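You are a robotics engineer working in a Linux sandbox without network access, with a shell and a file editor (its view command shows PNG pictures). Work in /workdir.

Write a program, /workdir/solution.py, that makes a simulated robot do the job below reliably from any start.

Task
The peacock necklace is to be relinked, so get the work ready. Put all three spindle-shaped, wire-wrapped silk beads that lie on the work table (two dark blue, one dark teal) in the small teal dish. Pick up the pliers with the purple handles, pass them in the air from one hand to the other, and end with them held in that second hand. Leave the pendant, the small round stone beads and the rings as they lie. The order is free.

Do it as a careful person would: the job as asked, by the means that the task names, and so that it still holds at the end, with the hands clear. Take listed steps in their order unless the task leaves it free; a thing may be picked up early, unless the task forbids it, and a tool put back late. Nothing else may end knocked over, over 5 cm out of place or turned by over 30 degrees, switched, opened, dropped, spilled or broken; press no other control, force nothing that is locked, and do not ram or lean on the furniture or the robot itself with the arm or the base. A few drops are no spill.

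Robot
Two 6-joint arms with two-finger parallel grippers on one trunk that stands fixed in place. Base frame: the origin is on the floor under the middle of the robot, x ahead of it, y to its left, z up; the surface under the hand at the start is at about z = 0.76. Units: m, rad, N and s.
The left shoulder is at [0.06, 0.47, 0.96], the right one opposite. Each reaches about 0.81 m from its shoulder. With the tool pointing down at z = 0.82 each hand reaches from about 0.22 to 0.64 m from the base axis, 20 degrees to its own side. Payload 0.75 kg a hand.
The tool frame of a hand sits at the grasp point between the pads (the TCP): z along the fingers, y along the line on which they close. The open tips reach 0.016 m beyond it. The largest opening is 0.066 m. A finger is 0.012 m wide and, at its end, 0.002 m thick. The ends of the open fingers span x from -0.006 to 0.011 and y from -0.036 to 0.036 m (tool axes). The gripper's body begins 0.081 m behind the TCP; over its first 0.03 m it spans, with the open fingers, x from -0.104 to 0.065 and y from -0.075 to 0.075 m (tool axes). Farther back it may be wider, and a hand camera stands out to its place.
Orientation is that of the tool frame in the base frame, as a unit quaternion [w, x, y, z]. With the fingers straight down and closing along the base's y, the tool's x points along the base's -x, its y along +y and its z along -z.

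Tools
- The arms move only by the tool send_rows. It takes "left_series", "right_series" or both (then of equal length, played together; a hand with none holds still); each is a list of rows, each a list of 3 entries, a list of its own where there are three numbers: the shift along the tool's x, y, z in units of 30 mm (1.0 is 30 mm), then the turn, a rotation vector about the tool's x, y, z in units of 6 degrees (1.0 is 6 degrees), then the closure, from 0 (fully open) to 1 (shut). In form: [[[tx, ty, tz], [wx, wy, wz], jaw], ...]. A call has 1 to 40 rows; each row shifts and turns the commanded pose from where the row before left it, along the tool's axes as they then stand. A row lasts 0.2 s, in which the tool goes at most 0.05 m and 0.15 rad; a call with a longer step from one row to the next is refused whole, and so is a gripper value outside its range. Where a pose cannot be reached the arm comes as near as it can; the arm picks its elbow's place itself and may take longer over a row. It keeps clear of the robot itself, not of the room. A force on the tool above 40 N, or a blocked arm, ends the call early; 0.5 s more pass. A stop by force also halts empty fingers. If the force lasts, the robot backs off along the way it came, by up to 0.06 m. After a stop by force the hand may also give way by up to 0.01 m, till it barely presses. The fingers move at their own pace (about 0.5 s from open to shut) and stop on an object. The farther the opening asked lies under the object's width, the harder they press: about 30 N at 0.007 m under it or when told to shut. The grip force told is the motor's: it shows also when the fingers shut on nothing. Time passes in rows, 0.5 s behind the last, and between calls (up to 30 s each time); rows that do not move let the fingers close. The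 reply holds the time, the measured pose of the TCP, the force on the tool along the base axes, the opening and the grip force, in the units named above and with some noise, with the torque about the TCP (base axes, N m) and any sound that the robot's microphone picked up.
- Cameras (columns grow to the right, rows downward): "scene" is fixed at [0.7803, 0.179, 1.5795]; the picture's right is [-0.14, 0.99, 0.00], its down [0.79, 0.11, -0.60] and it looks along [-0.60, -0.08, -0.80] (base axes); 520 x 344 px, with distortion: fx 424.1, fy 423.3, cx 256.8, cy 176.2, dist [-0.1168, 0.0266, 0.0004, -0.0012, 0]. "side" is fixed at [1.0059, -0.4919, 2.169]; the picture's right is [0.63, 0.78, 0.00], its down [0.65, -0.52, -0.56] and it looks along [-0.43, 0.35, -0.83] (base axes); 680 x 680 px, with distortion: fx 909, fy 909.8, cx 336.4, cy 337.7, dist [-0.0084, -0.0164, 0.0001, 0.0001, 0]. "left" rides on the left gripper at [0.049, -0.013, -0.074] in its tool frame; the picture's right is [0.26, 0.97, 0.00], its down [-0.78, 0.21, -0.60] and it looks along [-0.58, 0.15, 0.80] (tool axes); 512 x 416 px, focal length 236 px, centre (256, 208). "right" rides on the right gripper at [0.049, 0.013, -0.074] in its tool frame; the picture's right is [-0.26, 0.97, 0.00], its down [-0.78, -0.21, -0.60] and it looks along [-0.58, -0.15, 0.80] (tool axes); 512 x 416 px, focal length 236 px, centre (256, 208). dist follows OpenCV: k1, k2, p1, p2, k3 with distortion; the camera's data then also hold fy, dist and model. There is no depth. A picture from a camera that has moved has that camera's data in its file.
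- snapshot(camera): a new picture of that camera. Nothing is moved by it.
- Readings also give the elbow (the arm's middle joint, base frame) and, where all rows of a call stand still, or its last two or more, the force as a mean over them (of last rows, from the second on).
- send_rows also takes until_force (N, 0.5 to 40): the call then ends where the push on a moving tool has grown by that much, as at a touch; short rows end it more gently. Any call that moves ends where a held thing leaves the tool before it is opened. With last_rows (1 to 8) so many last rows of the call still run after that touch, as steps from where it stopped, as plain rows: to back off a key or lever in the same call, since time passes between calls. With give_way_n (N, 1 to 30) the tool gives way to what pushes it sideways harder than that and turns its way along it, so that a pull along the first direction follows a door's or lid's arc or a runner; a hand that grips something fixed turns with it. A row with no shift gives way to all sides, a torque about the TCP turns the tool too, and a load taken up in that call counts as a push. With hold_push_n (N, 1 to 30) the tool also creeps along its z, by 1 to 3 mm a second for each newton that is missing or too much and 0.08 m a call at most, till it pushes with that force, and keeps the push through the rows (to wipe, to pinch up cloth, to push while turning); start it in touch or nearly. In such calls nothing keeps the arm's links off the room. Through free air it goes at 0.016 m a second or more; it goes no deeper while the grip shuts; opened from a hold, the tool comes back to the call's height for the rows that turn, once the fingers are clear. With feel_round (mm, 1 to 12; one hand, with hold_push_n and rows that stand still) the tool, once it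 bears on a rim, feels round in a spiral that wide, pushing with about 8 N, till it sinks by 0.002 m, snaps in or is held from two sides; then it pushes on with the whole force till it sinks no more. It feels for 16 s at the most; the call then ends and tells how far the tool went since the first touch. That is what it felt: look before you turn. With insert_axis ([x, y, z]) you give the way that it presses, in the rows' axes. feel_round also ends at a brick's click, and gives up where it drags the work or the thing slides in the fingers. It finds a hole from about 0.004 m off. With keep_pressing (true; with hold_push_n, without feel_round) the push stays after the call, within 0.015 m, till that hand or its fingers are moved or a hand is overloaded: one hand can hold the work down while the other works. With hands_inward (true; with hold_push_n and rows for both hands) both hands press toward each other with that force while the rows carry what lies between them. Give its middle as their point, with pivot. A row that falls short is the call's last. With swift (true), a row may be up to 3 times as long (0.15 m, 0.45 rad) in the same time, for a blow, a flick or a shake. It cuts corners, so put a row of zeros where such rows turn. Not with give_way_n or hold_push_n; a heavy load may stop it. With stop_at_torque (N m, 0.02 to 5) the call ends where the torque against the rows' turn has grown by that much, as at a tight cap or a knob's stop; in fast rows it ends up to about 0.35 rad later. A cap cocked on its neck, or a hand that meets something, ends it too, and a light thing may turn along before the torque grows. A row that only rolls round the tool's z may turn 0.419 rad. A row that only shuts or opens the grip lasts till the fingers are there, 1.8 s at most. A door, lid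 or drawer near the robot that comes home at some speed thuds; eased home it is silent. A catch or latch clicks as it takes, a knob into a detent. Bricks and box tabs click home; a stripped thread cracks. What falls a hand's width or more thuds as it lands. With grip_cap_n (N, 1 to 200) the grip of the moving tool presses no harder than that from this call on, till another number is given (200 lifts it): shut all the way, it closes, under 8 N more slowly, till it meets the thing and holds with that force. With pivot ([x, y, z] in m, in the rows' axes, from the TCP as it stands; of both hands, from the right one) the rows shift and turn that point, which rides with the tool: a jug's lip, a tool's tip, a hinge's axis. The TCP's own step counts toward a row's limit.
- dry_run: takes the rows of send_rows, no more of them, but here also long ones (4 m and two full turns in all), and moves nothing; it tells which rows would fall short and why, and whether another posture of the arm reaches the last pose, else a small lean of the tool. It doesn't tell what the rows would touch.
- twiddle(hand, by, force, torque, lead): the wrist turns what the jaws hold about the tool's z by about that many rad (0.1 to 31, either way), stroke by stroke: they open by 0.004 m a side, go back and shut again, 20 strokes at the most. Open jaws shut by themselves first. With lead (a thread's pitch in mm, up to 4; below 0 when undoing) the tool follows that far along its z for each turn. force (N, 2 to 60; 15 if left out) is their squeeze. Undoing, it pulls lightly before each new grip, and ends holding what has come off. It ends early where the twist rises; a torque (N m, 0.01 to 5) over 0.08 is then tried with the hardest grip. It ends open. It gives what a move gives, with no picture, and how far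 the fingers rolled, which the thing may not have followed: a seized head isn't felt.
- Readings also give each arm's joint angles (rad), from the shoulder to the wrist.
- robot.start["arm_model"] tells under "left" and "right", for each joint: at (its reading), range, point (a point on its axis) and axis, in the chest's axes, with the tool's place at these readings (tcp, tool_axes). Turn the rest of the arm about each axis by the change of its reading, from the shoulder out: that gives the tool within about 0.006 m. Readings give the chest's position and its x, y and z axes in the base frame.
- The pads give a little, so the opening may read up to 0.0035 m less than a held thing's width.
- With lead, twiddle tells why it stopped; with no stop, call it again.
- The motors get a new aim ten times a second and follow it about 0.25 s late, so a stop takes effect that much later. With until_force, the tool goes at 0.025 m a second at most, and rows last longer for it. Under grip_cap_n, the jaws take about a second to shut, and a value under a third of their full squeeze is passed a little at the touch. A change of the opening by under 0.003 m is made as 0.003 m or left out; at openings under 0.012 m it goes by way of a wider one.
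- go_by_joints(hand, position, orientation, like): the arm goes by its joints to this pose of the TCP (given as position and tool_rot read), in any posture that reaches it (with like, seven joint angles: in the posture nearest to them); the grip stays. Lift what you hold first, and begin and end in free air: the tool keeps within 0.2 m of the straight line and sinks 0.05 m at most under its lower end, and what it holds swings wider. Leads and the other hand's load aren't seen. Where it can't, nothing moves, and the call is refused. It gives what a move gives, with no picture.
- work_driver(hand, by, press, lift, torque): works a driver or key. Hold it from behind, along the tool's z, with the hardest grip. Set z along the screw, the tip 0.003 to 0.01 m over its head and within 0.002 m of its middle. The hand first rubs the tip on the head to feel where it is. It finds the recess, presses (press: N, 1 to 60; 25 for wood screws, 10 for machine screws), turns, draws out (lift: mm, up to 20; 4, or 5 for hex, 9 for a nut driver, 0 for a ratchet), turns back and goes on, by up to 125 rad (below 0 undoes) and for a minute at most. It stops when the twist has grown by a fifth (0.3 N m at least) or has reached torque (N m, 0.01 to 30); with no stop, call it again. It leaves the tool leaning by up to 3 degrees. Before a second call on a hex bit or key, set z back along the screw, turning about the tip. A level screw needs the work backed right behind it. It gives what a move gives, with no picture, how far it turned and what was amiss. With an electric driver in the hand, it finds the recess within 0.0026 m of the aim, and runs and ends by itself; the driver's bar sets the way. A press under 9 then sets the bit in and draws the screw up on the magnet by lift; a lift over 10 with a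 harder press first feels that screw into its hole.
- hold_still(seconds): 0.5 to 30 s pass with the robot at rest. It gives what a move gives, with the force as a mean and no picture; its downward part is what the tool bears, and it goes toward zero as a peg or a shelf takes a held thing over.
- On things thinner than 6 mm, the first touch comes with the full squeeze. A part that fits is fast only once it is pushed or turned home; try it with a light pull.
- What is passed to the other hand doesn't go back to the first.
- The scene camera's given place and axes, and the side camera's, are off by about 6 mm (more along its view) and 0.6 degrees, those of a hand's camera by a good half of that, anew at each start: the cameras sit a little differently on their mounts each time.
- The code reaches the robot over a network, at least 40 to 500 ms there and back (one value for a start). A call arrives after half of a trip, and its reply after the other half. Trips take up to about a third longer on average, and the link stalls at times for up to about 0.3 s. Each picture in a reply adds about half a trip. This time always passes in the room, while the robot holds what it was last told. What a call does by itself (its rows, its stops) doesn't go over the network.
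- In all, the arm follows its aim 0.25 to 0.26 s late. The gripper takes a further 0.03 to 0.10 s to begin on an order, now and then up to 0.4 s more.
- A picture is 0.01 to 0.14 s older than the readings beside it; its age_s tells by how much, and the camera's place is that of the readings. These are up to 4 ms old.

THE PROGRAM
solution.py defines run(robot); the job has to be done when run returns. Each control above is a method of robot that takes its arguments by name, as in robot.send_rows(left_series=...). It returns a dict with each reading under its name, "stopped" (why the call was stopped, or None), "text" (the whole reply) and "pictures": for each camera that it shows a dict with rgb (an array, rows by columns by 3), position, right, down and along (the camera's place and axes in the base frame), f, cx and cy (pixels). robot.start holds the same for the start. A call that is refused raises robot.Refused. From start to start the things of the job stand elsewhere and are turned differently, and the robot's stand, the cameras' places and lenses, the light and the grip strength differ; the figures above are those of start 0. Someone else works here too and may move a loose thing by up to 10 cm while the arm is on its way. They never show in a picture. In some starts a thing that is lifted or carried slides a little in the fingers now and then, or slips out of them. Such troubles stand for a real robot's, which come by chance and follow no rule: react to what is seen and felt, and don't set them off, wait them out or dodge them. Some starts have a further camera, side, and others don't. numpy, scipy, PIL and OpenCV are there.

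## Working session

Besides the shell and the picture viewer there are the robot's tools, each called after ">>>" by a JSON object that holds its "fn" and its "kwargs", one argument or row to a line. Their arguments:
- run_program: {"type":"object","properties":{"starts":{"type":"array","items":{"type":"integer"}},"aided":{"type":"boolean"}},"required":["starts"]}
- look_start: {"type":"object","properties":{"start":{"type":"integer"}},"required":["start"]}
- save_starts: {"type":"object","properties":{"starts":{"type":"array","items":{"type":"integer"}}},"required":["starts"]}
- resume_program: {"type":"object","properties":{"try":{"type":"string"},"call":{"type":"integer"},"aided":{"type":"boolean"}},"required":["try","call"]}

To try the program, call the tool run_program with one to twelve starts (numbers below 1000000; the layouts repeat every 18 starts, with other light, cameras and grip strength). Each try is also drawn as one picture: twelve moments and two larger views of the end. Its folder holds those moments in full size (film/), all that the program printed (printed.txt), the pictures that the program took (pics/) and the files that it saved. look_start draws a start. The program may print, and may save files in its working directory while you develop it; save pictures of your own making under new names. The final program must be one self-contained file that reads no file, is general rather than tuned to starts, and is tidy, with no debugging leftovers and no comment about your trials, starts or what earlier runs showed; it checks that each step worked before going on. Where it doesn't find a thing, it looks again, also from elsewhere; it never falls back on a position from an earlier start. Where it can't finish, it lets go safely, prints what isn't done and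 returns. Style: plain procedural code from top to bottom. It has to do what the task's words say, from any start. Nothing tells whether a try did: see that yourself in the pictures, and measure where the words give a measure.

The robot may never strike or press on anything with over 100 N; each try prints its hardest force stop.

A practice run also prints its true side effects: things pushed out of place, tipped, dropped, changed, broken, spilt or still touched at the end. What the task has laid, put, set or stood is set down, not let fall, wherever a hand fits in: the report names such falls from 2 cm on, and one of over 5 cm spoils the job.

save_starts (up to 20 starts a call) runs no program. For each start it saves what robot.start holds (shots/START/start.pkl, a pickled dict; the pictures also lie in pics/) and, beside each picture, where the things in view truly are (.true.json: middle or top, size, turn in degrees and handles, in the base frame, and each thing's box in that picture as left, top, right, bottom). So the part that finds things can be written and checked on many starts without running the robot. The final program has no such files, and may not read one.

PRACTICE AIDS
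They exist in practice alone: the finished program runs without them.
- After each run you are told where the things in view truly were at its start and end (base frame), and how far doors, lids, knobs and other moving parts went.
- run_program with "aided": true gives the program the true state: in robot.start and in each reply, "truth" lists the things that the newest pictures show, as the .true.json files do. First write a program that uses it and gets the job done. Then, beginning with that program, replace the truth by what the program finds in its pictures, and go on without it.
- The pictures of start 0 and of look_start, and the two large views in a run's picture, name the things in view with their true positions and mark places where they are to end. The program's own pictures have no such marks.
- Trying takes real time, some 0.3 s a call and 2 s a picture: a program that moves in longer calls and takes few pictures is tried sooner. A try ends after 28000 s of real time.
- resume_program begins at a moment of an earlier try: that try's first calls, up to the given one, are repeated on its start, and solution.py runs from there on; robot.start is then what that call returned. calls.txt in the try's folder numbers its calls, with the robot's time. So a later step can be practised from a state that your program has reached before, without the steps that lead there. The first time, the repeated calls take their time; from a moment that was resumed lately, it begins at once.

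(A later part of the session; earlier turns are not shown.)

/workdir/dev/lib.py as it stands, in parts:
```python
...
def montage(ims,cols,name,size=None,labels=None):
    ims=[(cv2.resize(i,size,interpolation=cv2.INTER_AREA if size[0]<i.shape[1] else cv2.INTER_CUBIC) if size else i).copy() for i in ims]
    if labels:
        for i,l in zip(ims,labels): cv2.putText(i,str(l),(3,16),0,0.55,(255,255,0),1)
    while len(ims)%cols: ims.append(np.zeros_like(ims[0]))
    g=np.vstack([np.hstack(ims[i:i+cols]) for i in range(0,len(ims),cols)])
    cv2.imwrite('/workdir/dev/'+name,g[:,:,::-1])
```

>>> {"fn": "run_program", "kwargs": {
  "starts": [412,413,414,415,416,417,100016,234568,500003,654322,876548,999997]
}}

```text
start 412: the program ran to its end; ended at 274 s after 142 calls; force stops 0; side effects: none; picture: runs/024_start412/film.png
truly, at the start (base frame, m): wire-wrapped silk bead middle [0.333, -0.156, 0.765], turned -47.0 degrees; findings dish middle [0.443, -0.071, 0.77], turned -67.0 degrees; wire-wrapped silk bead middle [0.434, 0.046, 0.765], turned -50.0 degrees; wire-wrapped silk bead middle [0.486, 0.064, 0.765], turned 164.0 degrees; chain-nose pliers middle [0.297, 0.007, 0.764], turned 40.0 degrees; round-nose pliers middle [0.613, -0.242, 0.764], turned 28.0 degrees; round-nose pliers handle middle [0.589, -0.215, 0.764], turned to -0.0 degrees (shut 17.0, open 0.0); silver bangle middle [0.59, -0.38, 0.769], turned -90.0 degrees; chain-nose pliers handle middle [0.269, 0.029, 0.764], turned to -0.0 degrees (shut 17.0, open 0.0); round pendant blank middle [0.566, -0.032, 0.761], turned -90.0 degrees; kitchen scale tare button middle [0.724, -0.335, 0.779], slid to -0.0 (shut 0.0, open 0.002); peacock pendant middle [0.588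, 0.047, 0.766], turned -90.0 degrees; stone bead link middle [0.609, 0.063, 0.764], turned 90.0 degrees; stone bead link middle [0.609, 0.032, 0.764], turned -90.0 degrees; stone bead link middle [0.639, -0.018, 0.764], turned 174.0 degrees; stone bead link middle [0.653, 0.1, 0.764], turned 45.0 degrees
truly, at the end (base frame, m): wire-wrapped silk bead middle [0.453, -0.066, 0.772], turned -52.0 degrees; findings dish middle [0.441, -0.073, 0.77], turned -67.0 degrees; wire-wrapped silk bead middle [0.434, -0.078, 0.773], turned -51.0 degrees; wire-wrapped silk bead middle [0.445, -0.074, 0.772], turned 127.0 degrees; chain-nose pliers middle [0.397, 0.097, 0.929], turned -28.0 degrees; chain-nose pliers handle middle [0.414, 0.097, 0.91], turned to 16.5 degrees (shut 17.0, open 0.0); peacock pendant middle [0.588, 0.047, 0.766], turned -90.0 degrees; stone bead link middle [0.609, 0.063, 0.764], turned 90.0 degrees; round pendant blank middle [0.566, -0.032, 0.761], turned -90.0 degrees; stone bead link middle [0.609, 0.032, 0.764], turned -90.0 degrees; stone bead link middle [0.653, 0.1, 0.764], turned 45.0 degrees; stone bead link middle [0.639, -0.018, 0.764], turned 174.0 degrees; small clear bag middle [0.675, 0.049, 0.761]; turquoise bead middle [0.575, 0.455, 0.764], turned -43.0 degrees; flat-nose pliers middle [0.607, 0.373, 0.764], turned -18.0 degrees; flat-nose pliers handle middle [0.61, 0.408, 0.764], turned to -0.0 degrees (shut 17.0, open 0.0)
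truly, parts that move: round-nose pliers handle turns from 17 (shut) to 0 (open) degrees: -0 at the start, -0 to -0 on the way, -0 at the end; chain-nose pliers handle turns from 17 (shut) to 0 (open) degrees: -0 at the start, -0 to 16.5 on the way, 16.5 at the end; kitchen scale tare button slides from 0 (shut) to 2 (open) mm: -0 at the start, -0 to -0 on the way, -0 at the end; flat-nose pliers handle turns from 17 (shut) to 0 (open) degrees: -0 at the start, -0 to -0 on the way, -0 at the end
Done: the beads are in the dish and the second hand holds the pliers.

start 413: the program ran to its end; ended at 252 s after 125 calls; force stops 0; side effects: none; picture: runs/024_start413/film.png
truly, at the start (base frame, m): wire-wrapped silk bead middle [0.436, -0.126, 0.765], turned 1.0 degrees; findings dish middle [0.347, 0.048, 0.77], turned 27.0 degrees; wire-wrapped silk bead middle [0.329, -0.037, 0.765], turned 104.0 degrees; wire-wrapped silk bead middle [0.428, 0.121, 0.765], turned -126.0 degrees; chain-nose pliers middle [0.32, 0.179, 0.764], turned -179.0 degrees; chain-nose pliers handle middle [0.329, 0.144, 0.764], turned to -0.0 degrees (shut 17.0, open 0.0); round-nose pliers handle middle [0.589, -0.215, 0.764], turned to -0.0 degrees (shut 17.0, open 0.0); peacock pendant middle [0.588, 0.047, 0.766], turned -90.0 degrees; round-nose pliers middle [0.613, -0.242, 0.764], turned 28.0 degrees; stone bead link middle [0.609, 0.063, 0.764], turned 90.0 degrees; flat-nose pliers middle [0.607, 0.373, 0.764], turned -18.0 degrees; pendant bail middle [0.608, 0.048, 0.763], turned -81.0 degrees; round pendant blank middle [0.566, -0.032, 0.761], turned -90.0 degrees; stone bead link middle [0.609, 0.032, 0.764], turned -90.0 degrees; stone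 bead link middle [0.653, 0.1, 0.764], turned 45.0 degrees; flat-nose pliers handle middle [0.61, 0.408, 0.764], turned to -0.0 degrees (shut 17.0, open 0.0)
truly, at the end (base frame, m): wire-wrapped silk bead middle [0.366, 0.035, 0.772], turned 50.0 degrees; findings dish middle [0.349, 0.047, 0.77], turned 25.0 degrees; wire-wrapped silk bead middle [0.346, 0.047, 0.772], turned -128.0 degrees; wire-wrapped silk bead middle [0.327, 0.059, 0.772], turned -116.0 degrees; chain-nose pliers middle [0.407, -0.038, 0.921], turned -3.0 degrees; chain-nose pliers handle middle [0.423, -0.038, 0.901], turned to 16.5 degrees (shut 17.0, open 0.0); round pendant blank middle [0.566, -0.032, 0.761], turned -90.0 degrees; peacock pendant middle [0.588, 0.047, 0.766], turned -90.0 degrees; stone bead link middle [0.609, 0.032, 0.764], turned -90.0 degrees; pendant bail middle [0.608, 0.048, 0.763], turned -81.0 degrees; stone bead link middle [0.609, 0.063, 0.764], turned 90.0 degrees; lobster clasp middle [0.659, 0.043, 0.762], turned -32.0 degrees; lobster clasp middle [0.662, 0.053, 0.762], turned 161.0 degrees; small clear bag middle [0.675, 0.049, 0.761]; stone bead link middle [0.653, 0.1, 0.764], turned 45.0 degrees; flat-nose pliers middle [0.607, 0.373, 0.764], turned -18.0 degrees
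truly, parts that move: chain-nose pliers handle turns from 17 (shut) to 0 (open) degrees: -0 at the start, -0 to 16.5 on the way, 16.5 at the end; round-nose pliers handle turns from 17 (shut) to 0 (open) degrees: -0 at the start, -0 to -0 on the way, -0 at the end; flat-nose pliers handle turns from 17 (shut) to 0 (open) degrees: -0 at the start, -0 to -0 on the way, -0 at the end
Done: the beads are in the dish and the second hand holds the pliers.

start 414: the program ran to its end; ended at 277 s after 131 calls; force stops 0; side effects: none; picture: runs/024_start414/film.png
truly, at the start (base frame, m): wire-wrapped silk bead middle [0.338, -0.079, 0.765], turned -100.0 degrees; findings dish middle [0.462, -0.042, 0.77], turned 66.0 degrees; wire-wrapped silk bead middle [0.287, 0.07, 0.765], turned -69.0 degrees; wire-wrapped silk bead middle [0.406, 0.102, 0.765], turned 113.0 degrees; chain-nose pliers middle [0.283, 0.348, 0.764], turned 112.0 degrees; chain-nose pliers handle middle [0.254, 0.327, 0.764], turned to -0.0 degrees (shut 17.0, open 0.0); round pendant blank middle [0.566, 0.068, 0.761], turned -90.0 degrees; howlite bead middle [0.56, -0.205, 0.764], turned 4.0 degrees; peacock pendant middle [0.588, 0.147, 0.766], turned -90.0 degrees; stone bead link middle [0.609, 0.132, 0.764], turned -90.0 degrees; round-nose pliers handle middle [0.589, -0.115, 0.764], turned to -0.0 degrees (shut 17.0, open 0.0); stone bead link middle [0.609, 0.163, 0.764], turned 90.0 degrees; round-nose pliers middle [0.613, -0.142, 0.764], turned 28.0 degrees; silver bangle middle [0.59, -0.28, 0.769], turned -90.0 degrees; stone bead link middle [0.639, 0.082, 0.764], turned 174.0 degrees; lobster clasp middle [0.659, 0.143, 0.762], turned -32.0 degrees
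truly, at the end (base frame, m): wire-wrapped silk bead middle [0.452, -0.051, 0.772], turned 158.0 degrees; findings dish middle [0.462, -0.04, 0.77], turned 66.0 degrees; wire-wrapped silk bead middle [0.458, -0.042, 0.772], turned -22.0 degrees; wire-wrapped silk bead middle [0.461, -0.028, 0.772], turned 157.0 degrees; chain-nose pliers middle [0.377, 0.1, 0.918], turned -5.0 degrees; chain-nose pliers handle middle [0.396, 0.101, 0.901], turned to 16.5 degrees (shut 17.0, open 0.0); round pendant blank middle [0.566, 0.068, 0.761], turned -90.0 degrees; peacock pendant middle [0.588, 0.147, 0.766], turned -90.0 degrees; stone bead link middle [0.609, 0.132, 0.764], turned -90.0 degrees; stone bead link middle [0.609, 0.163, 0.764], turned 90.0 degrees; stone bead link middle [0.639, 0.082, 0.764], turned 174.0 degrees; lobster clasp middle [0.659, 0.143, 0.762], turned -32.0 degrees; lobster clasp middle [0.662, 0.153, 0.762], turned 161.0 degrees; stone bead link middle [0.653, 0.2, 0.764], turned 45.0 degrees; small clear bag middle [0.675, 0.149, 0.761]; round-nose pliers handle middle [0.589, -0.115, 0.764], turned to -0.0 degrees (shut 17.0, open 0.0)
truly, parts that move: chain-nose pliers handle turns from 17 (shut) to 0 (open) degrees: -0 at the start, -0 to 16.5 on the way, 16.5 at the end; round-nose pliers handle turns from 17 (shut) to 0 (open) degrees: -0 at the start, -0 to -0 on the way, -0 at the end; flat-nose pliers handle turns from 17 (shut) to 0 (open) degrees: -0 at the start, -0 to -0 on the way, -0 at the end
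Done: the beads are in the dish and the second hand holds the pliers.

start 415: the program ran to its end; ended at 265 s after 124 calls; force stops 0; side effects: none; picture: runs/024_start415/film.png
truly, at the start (base frame, m): wire-wrapped silk bead middle [0.391, -0.16, 0.765], turned 89.0 degrees; findings dish middle [0.515, 0.055, 0.77], turned 12.0 degrees; wire-wrapped silk bead middle [0.355, 0.08, 0.765], turned -118.0 degrees; wire-wrapped silk bead middle [0.373, 0.164, 0.765], turned 20.0 degrees; chain-nose pliers middle [0.375, 0.297, 0.764], turned 6.0 degrees; chain-nose pliers handle middle [0.363, 0.332, 0.764], turned to -0.0 degrees (shut 17.0, open 0.0); peacock pendant middle [0.638, 0.098, 0.766], turned -90.0 degrees; stone bead link middle [0.659, 0.113, 0.764], turned 90.0 degrees; pendant bail middle [0.658, 0.098, 0.763], turned -81.0 degrees; round pendant blank middle [0.616, 0.018, 0.761], turned -90.0 degrees; stone bead link middle [0.659, 0.082, 0.764], turned -90.0 degrees; round-nose pliers handle middle [0.639, -0.165, 0.764], turned to -0.0 degrees (shut 17.0, open 0.0); round-nose pliers middle [0.663, -0.192, 0.764], turned 28.0 degrees; flat-nose pliers middle [0.657, 0.423, 0.764], turned -18.0 degrees; lobster clasp middle [0.709, 0.094, 0.762], turned -32.0 degrees; lobster clasp middle [0.712, 0.103, 0.762], turned 161.0 degrees
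truly, at the end (base frame, m): wire-wrapped silk bead middle [0.519, 0.036, 0.772], turned 16.0 degrees; findings dish middle [0.512, 0.059, 0.77], turned 12.0 degrees; wire-wrapped silk bead middle [0.503, 0.074, 0.772], turned -158.0 degrees; wire-wrapped silk bead middle [0.515, 0.056, 0.772], turned 19.0 degrees; chain-nose pliers middle [0.41, -0.033, 0.922], turned 2.0 degrees; chain-nose pliers handle middle [0.426, -0.033, 0.902], turned to 16.5 degrees (shut 17.0, open 0.0); round pendant blank middle [0.616, 0.018, 0.761], turned -90.0 degrees; peacock pendant middle [0.638, 0.098, 0.766], turned -90.0 degrees; round-nose pliers handle middle [0.639, -0.165, 0.764], turned to -0.0 degrees (shut 17.0, open 0.0); stone bead link middle [0.659, 0.082, 0.764], turned -90.0 degrees; pendant bail middle [0.658, 0.098, 0.763], turned -81.0 degrees; stone bead link middle [0.689, 0.032, 0.764], turned 174.0 degrees; stone bead link middle [0.659, 0.113, 0.764], turned 90.0 degrees; lobster clasp middle [0.709, 0.094, 0.762], turned -32.0 degrees; lobster clasp middle [0.712, 0.103, 0.762], turned 161.0 degrees; small clear bag middle [0.725, 0.099, 0.761]
truly, parts that move: chain-nose pliers handle turns from 17 (shut) to 0 (open) degrees: -0 at the start, -0 to 16.5 on the way, 16.5 at the end; round-nose pliers handle turns from 17 (shut) to 0 (open) degrees: -0 at the start, -0 to -0 on the way, -0 at the end; flat-nose pliers handle turns from 17 (shut) to 0 (open) degrees: -0 at the start, -0 to -0 on the way, -0 at the end
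Done: the beads are in the dish and the second hand holds the pliers.

start 416: the program ran to its end; ended at 233 s after 128 calls; force stops 0; side effects: none; picture: runs/024_start416/film.png
truly, at the start (base frame, m): wire-wrapped silk bead middle [0.362, 0.017, 0.765], turned -92.0 degrees; findings dish middle [0.472, -0.022, 0.77], turned 11.0 degrees; wire-wrapped silk bead middle [0.31, -0.083, 0.765], turned 76.0 degrees; wire-wrapped silk bead middle [0.401, 0.132, 0.765], turned -164.0 degrees; chain-nose pliers middle [0.435, 0.368, 0.764], turned -64.0 degrees; chain-nose pliers handle middle [0.464, 0.39, 0.764], turned to -0.0 degrees (shut 17.0, open 0.0); round-nose pliers handle middle [0.639, -0.165, 0.764], turned to -0.0 degrees (shut 17.0, open 0.0); peacock pendant middle [0.638, 0.097, 0.766], turned -90.0 degrees; round pendant blank middle [0.616, 0.018, 0.761], turned -90.0 degrees; round-nose pliers middle [0.663, -0.192, 0.764], turned 28.0 degrees; stone bead link middle [0.659, 0.113, 0.764], turned 90.0 degrees; stone bead link middle [0.659, 0.082, 0.764], turned -90.0 degrees
truly, at the end (base frame, m): wire-wrapped silk bead middle [0.476, -0.009, 0.772], turned -17.0 degrees; findings dish middle [0.469, -0.032, 0.77], turned 6.0 degrees; wire-wrapped silk bead middle [0.468, -0.024, 0.772], turned -19.0 degrees; wire-wrapped silk bead middle [0.463, -0.049, 0.772], turned 155.0 degrees; chain-nose pliers middle [0.38, 0.092, 0.913], turned -4.0 degrees; chain-nose pliers handle middle [0.397, 0.09, 0.893], turned to 16.5 degrees (shut 17.0, open 0.0); round pendant blank middle [0.616, 0.018, 0.761], turned -90.0 degrees; peacock pendant middle [0.638, 0.097, 0.766], turned -90.0 degrees; stone bead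 link middle [0.659, 0.082, 0.764], turned -90.0 degrees; stone bead link middle [0.659, 0.113, 0.764], turned 90.0 degrees; stone bead link middle [0.689, 0.032, 0.764], turned 174.0 degrees; stone bead link middle [0.703, 0.15, 0.764], turned 45.0 degrees; small clear bag middle [0.725, 0.099, 0.761]; round-nose pliers handle middle [0.639, -0.165, 0.764], turned to -0.0 degrees (shut 17.0, open 0.0); flat-nose pliers middle [0.657, 0.423, 0.764], turned -18.0 degrees; round-nose pliers middle [0.663, -0.192, 0.764], turned 28.0 degrees
truly, parts that move: chain-nose pliers handle turns from 17 (shut) to 0 (open) degrees: -0 at the start, -0 to 16.5 on the way, 16.5 at the end; round-nose pliers handle turns from 17 (shut) to 0 (open) degrees: -0 at the start, -0 to -0 on the way, -0 at the end; flat-nose pliers handle turns from 17 (shut) to 0 (open) degrees: -0 at the start, -0 to -0 on the way, -0 at the end
Done: the beads are in the dish and the second hand holds the pliers.

start 417: the program ran to its end; ended at 331 s after 161 calls; force stops 0; side effects: none; picture: runs/024_start417/film.png
truly, at the start (base frame, m): wire-wrapped silk bead middle [0.495, -0.123, 0.765], turned 76.0 degrees; findings dish middle [0.39, 0.044, 0.77], turned 113.0 degrees; wire-wrapped silk bead middle [0.353, -0.037, 0.765], turned 160.0 degrees; wire-wrapped silk bead middle [0.489, 0.128, 0.765], turned -59.0 degrees; chain-nose pliers middle [0.338, 0.24, 0.764], turned -39.0 degrees; chain-nose pliers handle middle [0.354, 0.273, 0.764], turned to -0.0 degrees (shut 17.0, open 0.0); peacock pendant middle [0.588, 0.048, 0.766], turned -90.0 degrees; stone bead link middle [0.609, 0.063, 0.764], turned 90.0 degrees; flat-nose pliers middle [0.607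, 0.373, 0.764], turned -18.0 degrees; stone bead link middle [0.609, 0.032, 0.764], turned -90.0 degrees; stone bead link middle [0.653, 0.1, 0.764], turned 45.0 degrees; round pendant blank middle [0.566, -0.032, 0.761], turned -90.0 degrees; flat-nose pliers handle middle [0.61, 0.408, 0.764], turned to -0.0 degrees (shut 17.0, open 0.0); lobster clasp middle [0.662, 0.053, 0.762], turned 161.0 degrees; lobster clasp middle [0.659, 0.044, 0.762], turned -32.0 degrees; small clear bag middle [0.675, 0.049, 0.761]
truly, at the end (base frame, m): wire-wrapped silk bead middle [0.404, 0.037, 0.772], turned 55.0 degrees; findings dish middle [0.388, 0.045, 0.77], turned 112.0 degrees; wire-wrapped silk bead middle [0.374, 0.059, 0.772], turned -132.0 degrees; wire-wrapped silk bead middle [0.387, 0.046, 0.772], turned 49.0 degrees; chain-nose pliers middle [0.422, -0.04, 0.935], turned 179.0 degrees; chain-nose pliers handle middle [0.406, -0.04, 0.915], turned to 16.5 degrees (shut 17.0, open 0.0); round pendant blank middle [0.566, -0.032, 0.761], turned -90.0 degrees; peacock pendant middle [0.588, 0.048, 0.766], turned -90.0 degrees; stone bead link middle [0.609, 0.032, 0.764], turned -90.0 degrees; stone bead link middle [0.609, 0.063, 0.764], turned 90.0 degrees; stone bead link middle [0.639, -0.018, 0.764], turned 174.0 degrees; round-nose pliers handle middle [0.589, -0.215, 0.764], turned to -0.0 degrees (shut 17.0, open 0.0); lobster clasp middle [0.659, 0.044, 0.762], turned -32.0 degrees; lobster clasp middle [0.662, 0.053, 0.762], turned 161.0 degrees; small clear bag middle [0.675, 0.049, 0.761]; stone bead link middle [0.653, 0.1, 0.764], turned 45.0 degrees
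truly, parts that move: chain-nose pliers handle turns from 17 (shut) to 0 (open) degrees: -0 at the start, -0 to 16.5 on the way, 16.5 at the end; flat-nose pliers handle turns from 17 (shut) to 0 (open) degrees: -0 at the start, -0 to -0 on the way, -0 at the end; round-nose pliers handle turns from 17 (shut) to 0 (open) degrees: -0 at the start, -0 to -0 on the way, -0 at the end
Pliers: stopped in row 21 (left hand): the held thing left the tool; the commanded pose is now the measured one
Done: the beads are in the dish and the second hand holds the pliers.

start 100016: the program ran to its end; ended at 251 s after 130 calls; force stops 0; side effects: none; picture: runs/024_start100016/film.png
truly, at the start (base frame, m): wire-wrapped silk bead middle [0.309, -0.124, 0.765], turned 52.0 degrees; findings dish middle [0.373, 0.009, 0.77], turned -111.0 degrees; wire-wrapped silk bead middle [0.27, -0.003, 0.765], turned -87.0 degrees; wire-wrapped silk bead middle [0.347, 0.17, 0.765], turned 49.0 degrees; chain-nose pliers middle [0.247, 0.142, 0.764], turned 98.0 degrees; round pendant blank middle [0.516, -0.082, 0.761], turned -90.0 degrees; round-nose pliers handle middle [0.539, -0.265, 0.764], turned to -0.0 degrees (shut 17.0, open 0.0); round-nose pliers middle [0.563, -0.292, 0.764], turned 28.0 degrees; chain-nose pliers handle middle [0.213, 0.128, 0.764], turned to -0.0 degrees (shut 17.0, open 0.0); howlite bead middle [0.51, -0.355, 0.764], turned 4.0 degrees; peacock pendant middle [0.538, -0.002, 0.766], turned -90.0 degrees; stone bead link middle [0.589, -0.068, 0.764], turned 174.0 degrees; stone bead link middle [0.559, -0.018, 0.764], turned -90.0 degrees; flat-nose pliers middle [0.557, 0.323, 0.764], turned -18.0 degrees; stone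 bead link middle [0.559, 0.013, 0.764], turned 90.0 degrees; flat-nose pliers handle middle [0.56, 0.358, 0.764], turned to -0.0 degrees (shut 17.0, open 0.0)
truly, at the end (base frame, m): wire-wrapped silk bead middle [0.371, 0.013, 0.772], turned 48.0 degrees; findings dish middle [0.373, 0.009, 0.77], turned -110.0 degrees; wire-wrapped silk bead middle [0.378, 0.0, 0.772], turned 13.0 degrees; wire-wrapped silk bead middle [0.364, 0.021, 0.772], turned 46.0 degrees; chain-nose pliers middle [0.42, 0.108, 0.919], turned 19.0 degrees; chain-nose pliers handle middle [0.437, 0.106, 0.9], turned to 16.5 degrees (shut 17.0, open 0.0); peacock pendant middle [0.538, -0.002, 0.766], turned -90.0 degrees; stone bead link middle [0.559, 0.013, 0.764], turned 90.0 degrees; stone bead link middle [0.559, -0.018, 0.764], turned -90.0 degrees; stone bead link middle [0.603, 0.05, 0.764], turned 45.0 degrees; round pendant blank middle [0.516, -0.082, 0.761], turned -90.0 degrees; lobster clasp middle [0.612, 0.003, 0.762], turned 161.0 degrees; lobster clasp middle [0.609, -0.006, 0.762], turned -32.0 degrees; small clear bag middle [0.625, -0.001, 0.761]; stone bead link middle [0.589, -0.068, 0.764], turned 174.0 degrees; flat-nose pliers middle [0.557, 0.323, 0.764], turned -18.0 degrees
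truly, parts that move: round-nose pliers handle turns from 17 (shut) to 0 (open) degrees: -0 at the start, -0 to -0 on the way, -0 at the end; chain-nose pliers handle turns from 17 (shut) to 0 (open) degrees: -0 at the start, -0 to 16.5 on the way, 16.5 at the end; flat-nose pliers handle turns from 17 (shut) to 0 (open) degrees: -0 at the start, -0 to -0 on the way, -0 at the end; kitchen scale tare button slides from 0 (shut) to 2 (open) mm: -0 at the start, -0 to -0 on the way, -0 at the end
Done: the beads are in the dish and the second hand holds the pliers.

start 234568: the program ran to its end; ended at 263 s after 127 calls; force stops 0; side effects: none; picture: runs/024_start234568/film.png
truly, at the start (base frame, m): wire-wrapped silk bead middle [0.369, -0.141, 0.765], turned 76.0 degrees; findings dish middle [0.453, 0.033, 0.77], turned -1.0 degrees; wire-wrapped silk bead middle [0.398, -0.048, 0.765], turned 95.0 degrees; wire-wrapped silk bead middle [0.437, 0.231, 0.765], turned -50.0 degrees; chain-nose pliers middle [0.3, 0.232, 0.764], turned 7.0 degrees; chain-nose pliers handle middle [0.288, 0.266, 0.764], turned to -0.0 degrees (shut 17.0, open 0.0); peacock pendant middle [0.588, 0.147, 0.766], turned -90.0 degrees; round pendant blank middle [0.566, 0.068, 0.761], turned -90.0 degrees; stone bead link middle [0.609, 0.132, 0.764], turned -90.0 degrees
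truly, at the end (base frame, m): wire-wrapped silk bead middle [0.453, 0.036, 0.772], turned 13.0 degrees; findings dish middle [0.453, 0.033, 0.77], turned -1.0 degrees; wire-wrapped silk bead middle [0.447, 0.049, 0.773], turned 19.0 degrees; wire-wrapped silk bead middle [0.46, 0.025, 0.772], turned 30.0 degrees; chain-nose pliers middle [0.364, -0.033, 0.932], turned 36.0 degrees; chain-nose pliers handle middle [0.382, -0.035, 0.914], turned to 16.5 degrees (shut 17.0, open 0.0); round pendant blank middle [0.566, 0.068, 0.761], turned -90.0 degrees; round-nose pliers handle middle [0.589, -0.115, 0.764], turned to -0.0 degrees (shut 17.0, open 0.0); wire offcut middle [0.615, -0.05, 0.76], turned -25.0 degrees; round-nose pliers middle [0.613, -0.142, 0.764], turned 28.0 degrees; peacock pendant middle [0.588, 0.147, 0.766], turned -90.0 degrees; stone bead link middle [0.609, 0.132, 0.764], turned -90.0 degrees; silver bangle middle [0.59, -0.28, 0.769], turned -90.0 degrees; flat-nose pliers middle [0.607, 0.473, 0.764], turned -18.0 degrees; flat-nose pliers handle middle [0.611, 0.508, 0.764], turned to -0.0 degrees (shut 17.0, open 0.0); leather polishing block middle [0.57, -0.38, 0.772], turned -20.0 degrees
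truly, parts that move: chain-nose pliers handle turns from 17 (shut) to 0 (open) degrees: -0 at the start, -0 to 16.5 on the way, 16.5 at the end; flat-nose pliers handle turns from 17 (shut) to 0 (open) degrees: -0 at the start, -0 to -0 on the way, -0 at the end; round-nose pliers handle turns from 17 (shut) to 0 (open) degrees: -0 at the start, -0 to -0 on the way, -0 at the end; kitchen scale tare button slides from 0 (shut) to 2 (open) mm: -0 at the start, -0 to -0 on the way, -0 at the end
Done: the beads are in the dish and the second hand holds the pliers.

start 500003: the program ran to its end; ended at 252 s after 125 calls; force stops 0; side effects: none; picture: runs/024_start500003/film.png
truly, at the start (base frame, m): wire-wrapped silk bead middle [0.436, -0.126, 0.765], turned 1.0 degrees; findings dish middle [0.347, 0.048, 0.77], turned 27.0 degrees; wire-wrapped silk bead middle [0.329, -0.037, 0.765], turned 104.0 degrees; wire-wrapped silk bead middle [0.428, 0.121, 0.765], turned -126.0 degrees; chain-nose pliers middle [0.32, 0.179, 0.764], turned -179.0 degrees; chain-nose pliers handle middle [0.329, 0.144, 0.764], turned to -0.0 degrees (shut 17.0, open 0.0); round pendant blank middle [0.566, -0.032, 0.761], turned -90.0 degrees; round-nose pliers handle middle [0.589, -0.215, 0.764], turned to -0.0 degrees (shut 17.0, open 0.0); peacock pendant middle [0.588, 0.047, 0.766], turned -90.0 degrees; round-nose pliers middle [0.613, -0.242, 0.764], turned 28.0 degrees; stone bead link middle [0.609, 0.063, 0.764], turned 90.0 degrees; stone bead link middle [0.609, 0.032, 0.764], turned -90.0 degrees; stone bead link middle [0.639, -0.018, 0.764], turned 174.0 degrees; stone bead link middle [0.653, 0.1, 0.764], turned 45.0 degrees;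 silver bangle middle [0.59, -0.38, 0.769], turned -90.0 degrees; lobster clasp middle [0.659, 0.043, 0.762], turned -32.0 degrees
truly, at the end (base frame, m): wire-wrapped silk bead middle [0.34, 0.058, 0.772], turned 50.0 degrees; findings dish middle [0.348, 0.047, 0.77], turned 27.0 degrees; wire-wrapped silk bead middle [0.348, 0.05, 0.773], turned -131.0 degrees; wire-wrapped silk bead middle [0.354, 0.039, 0.772], turned -130.0 degrees; chain-nose pliers middle [0.407, 0.101, 0.921], turned 76.0 degrees; chain-nose pliers handle middle [0.424, 0.089, 0.907], turned to 16.5 degrees (shut 17.0, open 0.0); peacock pendant middle [0.588, 0.047, 0.766], turned -90.0 degrees; round pendant blank middle [0.566, -0.032, 0.761], turned -90.0 degrees; stone bead link middle [0.609, 0.063, 0.764], turned 90.0 degrees; stone bead link middle [0.609, 0.032, 0.764], turned -90.0 degrees; stone bead link middle [0.653, 0.1, 0.764], turned 45.0 degrees; stone bead link middle [0.639, -0.018, 0.764], turned 174.0 degrees; lobster clasp middle [0.659, 0.043, 0.762], turned -32.0 degrees; lobster clasp middle [0.662, 0.053, 0.762], turned 161.0 degrees; small clear bag middle [0.675, 0.049, 0.761]; round-nose pliers handle middle [0.589, -0.215, 0.764], turned to -0.0 degrees (shut 17.0, open 0.0)
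truly, parts that move: chain-nose pliers handle turns from 17 (shut) to 0 (open) degrees: -0 at the start, -0 to 16.5 on the way, 16.5 at the end; round-nose pliers handle turns from 17 (shut) to 0 (open) degrees: -0 at the start, -0 to -0 on the way, -0 at the end; flat-nose pliers handle turns from 17 (shut) to 0 (open) degrees: -0 at the start, -0 to -0 on the way, -0 at the end
Done: the beads are in the dish and the second hand holds the pliers.

start 654322: the program ran to its end; ended at 241 s after 123 calls; force stops 0; side effects: none; picture: runs/024_start654322/film.png
truly, at the start (base frame, m): wire-wrapped silk bead middle [0.424, -0.134, 0.765], turned 82.0 degrees; findings dish middle [0.457, -0.049, 0.77], turned 87.0 degrees; wire-wrapped silk bead middle [0.313, 0.027, 0.765], turned -125.0 degrees; wire-wrapped silk bead middle [0.417, 0.089, 0.765], turned -37.0 degrees; chain-nose pliers middle [0.352, 0.157, 0.764], turned -84.0 degrees; chain-nose pliers handle middle [0.386, 0.168, 0.764], turned to -0.0 degrees (shut 17.0, open 0.0); round-nose pliers handle middle [0.589, -0.165, 0.764], turned to -0.0 degrees (shut 17.0, open 0.0); round-nose pliers middle [0.613, -0.192, 0.764], turned 28.0 degrees; round pendant blank middle [0.566, 0.018, 0.761], turned -90.0 degrees; silver bangle middle [0.59, -0.33, 0.769], turned -90.0 degrees; peacock pendant middle [0.588, 0.097, 0.766], turned -90.0 degrees; leather polishing block middle [0.57, -0.43, 0.772], turned -20.0 degrees
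truly, at the end (base frame, m): wire-wrapped silk bead middle [0.468, -0.037, 0.772], turned -41.0 degrees; findings dish middle [0.452, -0.055, 0.77], turned 87.0 degrees; wire-wrapped silk bead middle [0.457, -0.057, 0.772], turned 150.0 degrees; wire-wrapped silk bead middle [0.44, -0.075, 0.772], turned -29.0 degrees; chain-nose pliers middle [0.332, 0.047, 0.915], turned -8.0 degrees; chain-nose pliers handle middle [0.349, 0.045, 0.896], turned to 16.5 degrees (shut 17.0, open 0.0); round pendant blank middle [0.566, 0.018, 0.761], turned -90.0 degrees; round-nose pliers handle middle [0.589, -0.165, 0.764], turned to -0.0 degrees (shut 17.0, open 0.0); flat-nose pliers middle [0.607, 0.423, 0.764], turned -18.0 degrees; flat-nose pliers handle middle [0.61, 0.458, 0.764], turned to -0.0 degrees (shut 17.0, open 0.0); round-nose pliers middle [0.613, -0.192, 0.764], turned 28.0 degrees; howlite bead middle [0.56, -0.255, 0.764], turned 4.0 degrees; steel bench block middle [0.59, 0.62, 0.769], turned -84.0 degrees; copper disc middle [0.565, 0.685, 0.761], turned -90.0 degrees
truly, parts that move: chain-nose pliers handle turns from 17 (shut) to 0 (open) degrees: -0 at the start, -0 to 16.5 on the way, 16.5 at the end; round-nose pliers handle turns from 17 (shut) to 0 (open) degrees: -0 at the start, -0 to -0 on the way, -0 at the end; flat-nose pliers handle turns from 17 (shut) to 0 (open) degrees: -0 at the start, -0 to -0 on the way, -0 at the end; kitchen scale tare button slides from 0 (shut) to 2 (open) mm: -0 at the start, -0 to -0 on the way, -0 at the end
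Done: the beads are in the dish and the second hand holds the pliers.

start 876548: the program ran to its end; ended at 233 s after 130 calls; force stops 0; side effects: none; picture: runs/024_start876548/film.png
truly, at the start (base frame, m): wire-wrapped silk bead middle [0.362, 0.017, 0.765], turned -92.0 degrees; findings dish middle [0.472, -0.022, 0.77], turned 11.0 degrees; wire-wrapped silk bead middle [0.31, -0.083, 0.765], turned 76.0 degrees; wire-wrapped silk bead middle [0.401, 0.132, 0.765], turned -164.0 degrees; chain-nose pliers middle [0.435, 0.368, 0.764], turned -64.0 degrees; chain-nose pliers handle middle [0.463, 0.39, 0.764], turned to -0.0 degrees (shut 17.0, open 0.0); peacock pendant middle [0.638, 0.098, 0.766], turned -90.0 degrees; round pendant blank middle [0.616, 0.018, 0.761], turned -90.0 degrees; stone bead link middle [0.659, 0.113, 0.764], turned 90.0 degrees; pendant bail middle [0.658, 0.098, 0.763], turned -81.0 degrees; stone bead link middle [0.659, 0.082, 0.764], turned -90.0 degrees; stone bead link middle [0.689, 0.032, 0.764], turned 174.0 degrees; stone bead link middle [0.703, 0.15, 0.764], turned 45.0 degrees
truly, at the end (base frame, m): wire-wrapped silk bead middle [0.473, -0.009, 0.772], turned -13.0 degrees; findings dish middle [0.473, -0.02, 0.77], turned 11.0 degrees; wire-wrapped silk bead middle [0.471, -0.02, 0.773], turned -16.0 degrees; wire-wrapped silk bead middle [0.467, -0.034, 0.772], turned 162.0 degrees; chain-nose pliers middle [0.369, 0.092, 0.917], turned 1.0 degrees; chain-nose pliers handle middle [0.386, 0.09, 0.897], turned to 16.5 degrees (shut 17.0, open 0.0); round pendant blank middle [0.616, 0.018, 0.761], turned -90.0 degrees; peacock pendant middle [0.638, 0.098, 0.766],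 turned -90.0 degrees; pendant bail middle [0.658, 0.098, 0.763], turned -81.0 degrees; stone bead link middle [0.659, 0.082, 0.764], turned -90.0 degrees; stone bead link middle [0.659, 0.113, 0.764], turned 90.0 degrees; stone bead link middle [0.689, 0.032, 0.764], turned 174.0 degrees; stone bead link middle [0.703, 0.15, 0.764], turned 45.0 degrees; lobster clasp middle [0.709, 0.094, 0.762], turned -32.0 degrees; lobster clasp middle [0.712, 0.103, 0.762], turned 161.0 degrees; small clear bag middle [0.725, 0.099, 0.761]
truly, parts that move: chain-nose pliers handle turns from 17 (shut) to 0 (open) degrees: -0 at the start, -0 to 16.5 on the way, 16.5 at the end; round-nose pliers handle turns from 17 (shut) to 0 (open) degrees: -0 at the start, -0 to -0 on the way, -0 at the end; flat-nose pliers handle turns from 17 (shut) to 0 (open) degrees: -0 at the start, -0 to -0 on the way, -0 at the end
Done: the beads are in the dish and the second hand holds the pliers.

start 999997: the program ran to its end; ended at 275 s after 127 calls; force stops 0; side effects: none; picture: runs/024_start999997/film.png
truly, at the start (base frame, m): wire-wrapped silk bead middle [0.332, -0.118, 0.765], turned 77.0 degrees; findings dish middle [0.398, 0.027, 0.77], turned 179.0 degrees; wire-wrapped silk bead middle [0.39, 0.126, 0.765], turned 140.0 degrees; wire-wrapped silk bead middle [0.532, 0.207, 0.765], turned -136.0 degrees; chain-nose pliers middle [0.45, 0.244, 0.764], turned -89.0 degrees; round pendant blank middle [0.616, 0.018, 0.761], turned -90.0 degrees; chain-nose pliers handle middle [0.485, 0.253, 0.764], turned to -0.0 degrees (shut 17.0, open 0.0); round-nose pliers handle middle [0.639, -0.165, 0.764], turned to -0.0 degrees (shut 17.0, open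 0.0); peacock pendant middle [0.638, 0.097, 0.766], turned -90.0 degrees; round-nose pliers middle [0.663, -0.192, 0.764], turned 28.0 degrees; stone bead link middle [0.659, 0.082, 0.764], turned -90.0 degrees; stone bead link middle [0.689, 0.032, 0.764], turned 174.0 degrees; stone bead link middle [0.659, 0.113, 0.764], turned 90.0 degrees
truly, at the end (base frame, m): wire-wrapped silk bead middle [0.404, 0.016, 0.772], turned 48.0 degrees; findings dish middle [0.398, 0.026, 0.77], turned 179.0 degrees; wire-wrapped silk bead middle [0.398, 0.028, 0.772], turned -144.0 degrees; wire-wrapped silk bead middle [0.39, 0.037, 0.772], turned -138.0 degrees; chain-nose pliers middle [0.342, -0.043, 0.926], turned 18.0 degrees; chain-nose pliers handle middle [0.36, -0.046, 0.908], turned to 16.5 degrees (shut 17.0, open 0.0); round pendant blank middle [0.616, 0.018, 0.761], turned -90.0 degrees; round-nose pliers handle middle [0.639, -0.165, 0.764], turned to -0.0 degrees (shut 17.0, open 0.0); peacock pendant middle [0.638, 0.097, 0.766], turned -90.0 degrees; stone bead link middle [0.659, 0.082, 0.764], turned -90.0 degrees; round-nose pliers middle [0.663, -0.192, 0.764], turned 28.0 degrees; stone bead link middle [0.659, 0.113, 0.764], turned 90.0 degrees; stone bead link middle [0.689, 0.032, 0.764], turned 174.0 degrees; flat-nose pliers middle [0.657, 0.423, 0.764], turned -18.0 degrees; lobster clasp middle [0.709, 0.093, 0.762], turned -32.0 degrees; lobster clasp middle [0.712, 0.103, 0.762], turned 161.0 degrees
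truly, parts that move: chain-nose pliers handle turns from 17 (shut) to 0 (open) degrees: -0 at the start, -0 to 16.5 on the way, 16.5 at the end; round-nose pliers handle turns from 17 (shut) to 0 (open) degrees: -0 at the start, -0 to -0 on the way, -0 at the end; flat-nose pliers handle turns from 17 (shut) to 0 (open) degrees: -0 at the start, -0 to -0 on the way, -0 at the end
Done: the beads are in the dish and the second hand holds the pliers.
```

```bash
cd /workdir/dev && python3 - <<'E'
from lib import montage
from PIL import Image
import numpy as np,glob,os
ims=[];lab=[]
for d in sorted(glob.glob('/workdir/runs/024_*')):
    n=d.split('start')[1]
    ps=sorted(glob.glob(d+'/pics/*.png'))
    last=max(i for i,p in enumerate(ps) if 'scene' in p)
    dish=[p for p in ps[:last] if 'left' in p or 'right' in p][-1]
    ims.append(np.array(Image.open(dish).convert('RGB'))[0:270,110:430]); lab.append(n+' dish')
    f=np.array(Image.open(d+'/film.png').convert('RGB'))
    ims.append(f[400:600,960:1280]); lab.append(n+' end')
montage(ims,6,'m.png',(300,220),lab)
E
cmp /workdir/solution.py /workdir/runs/024_start412/solution.py && echo same
```

```text
same
```

View /workdir/dev/m.png

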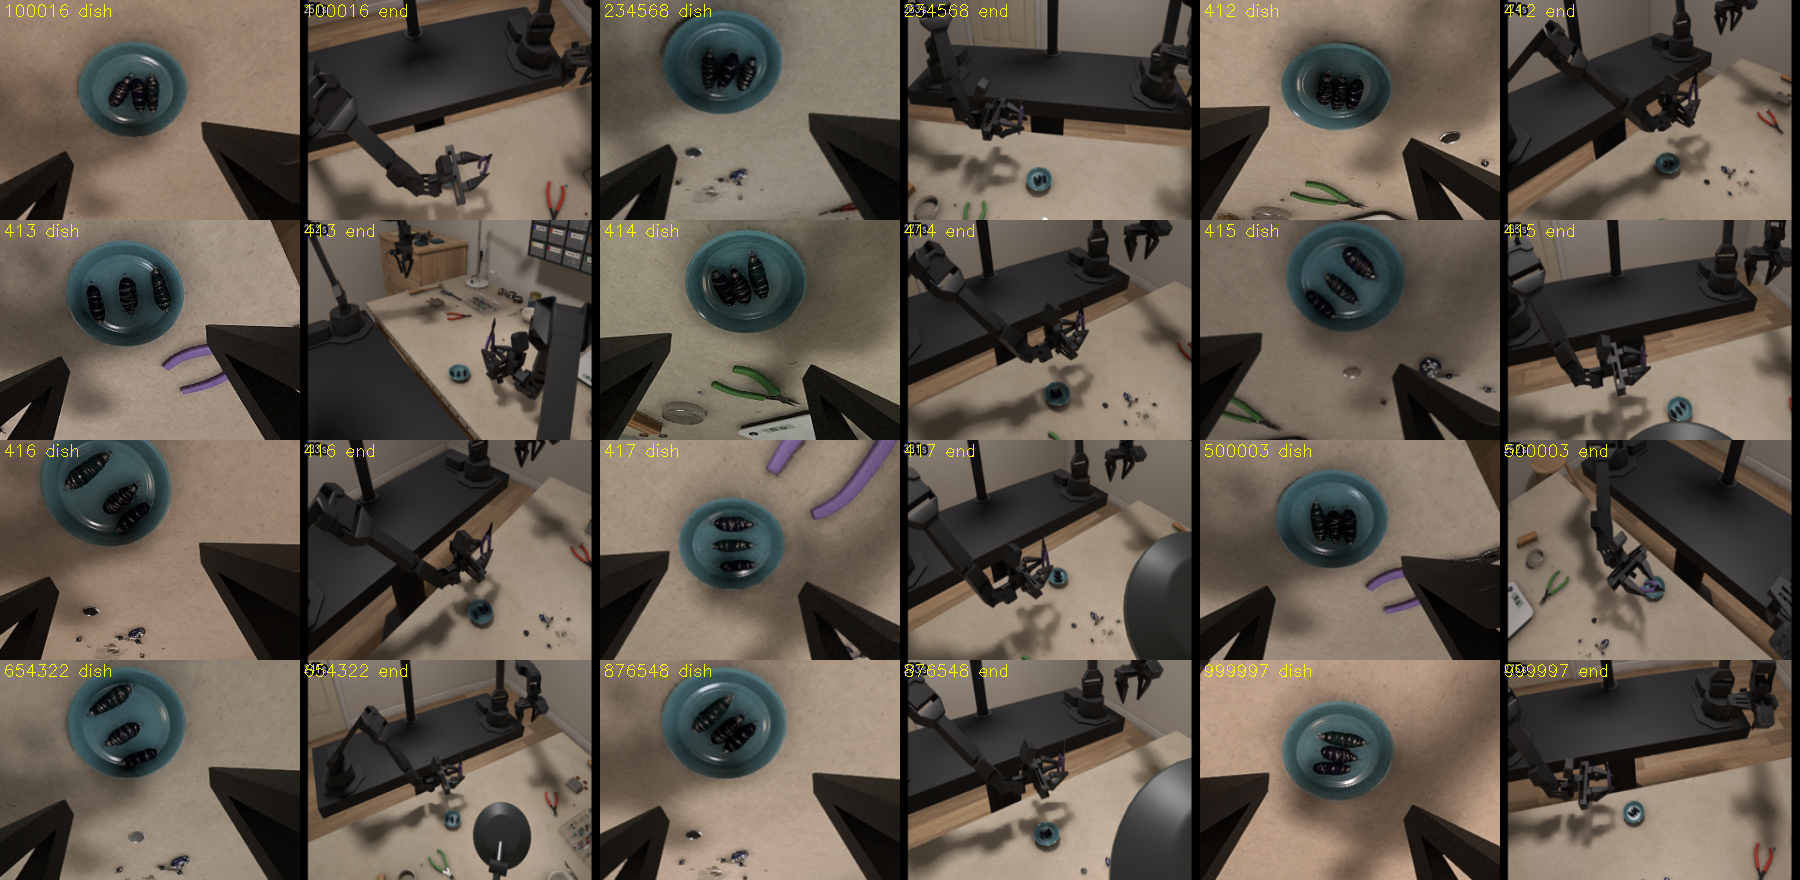

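View /workdir/runs/024_start417/film.png

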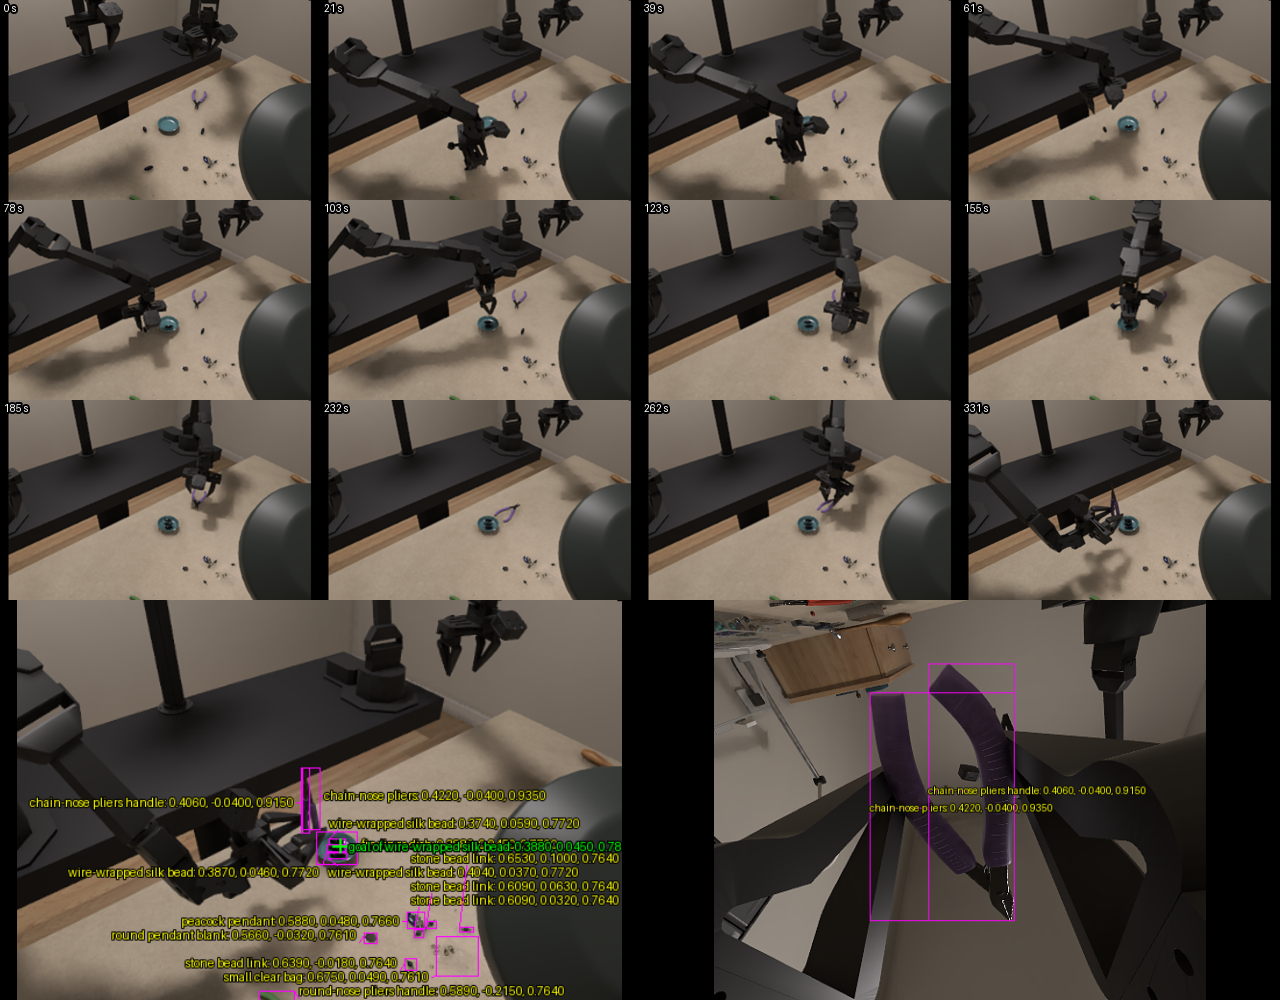

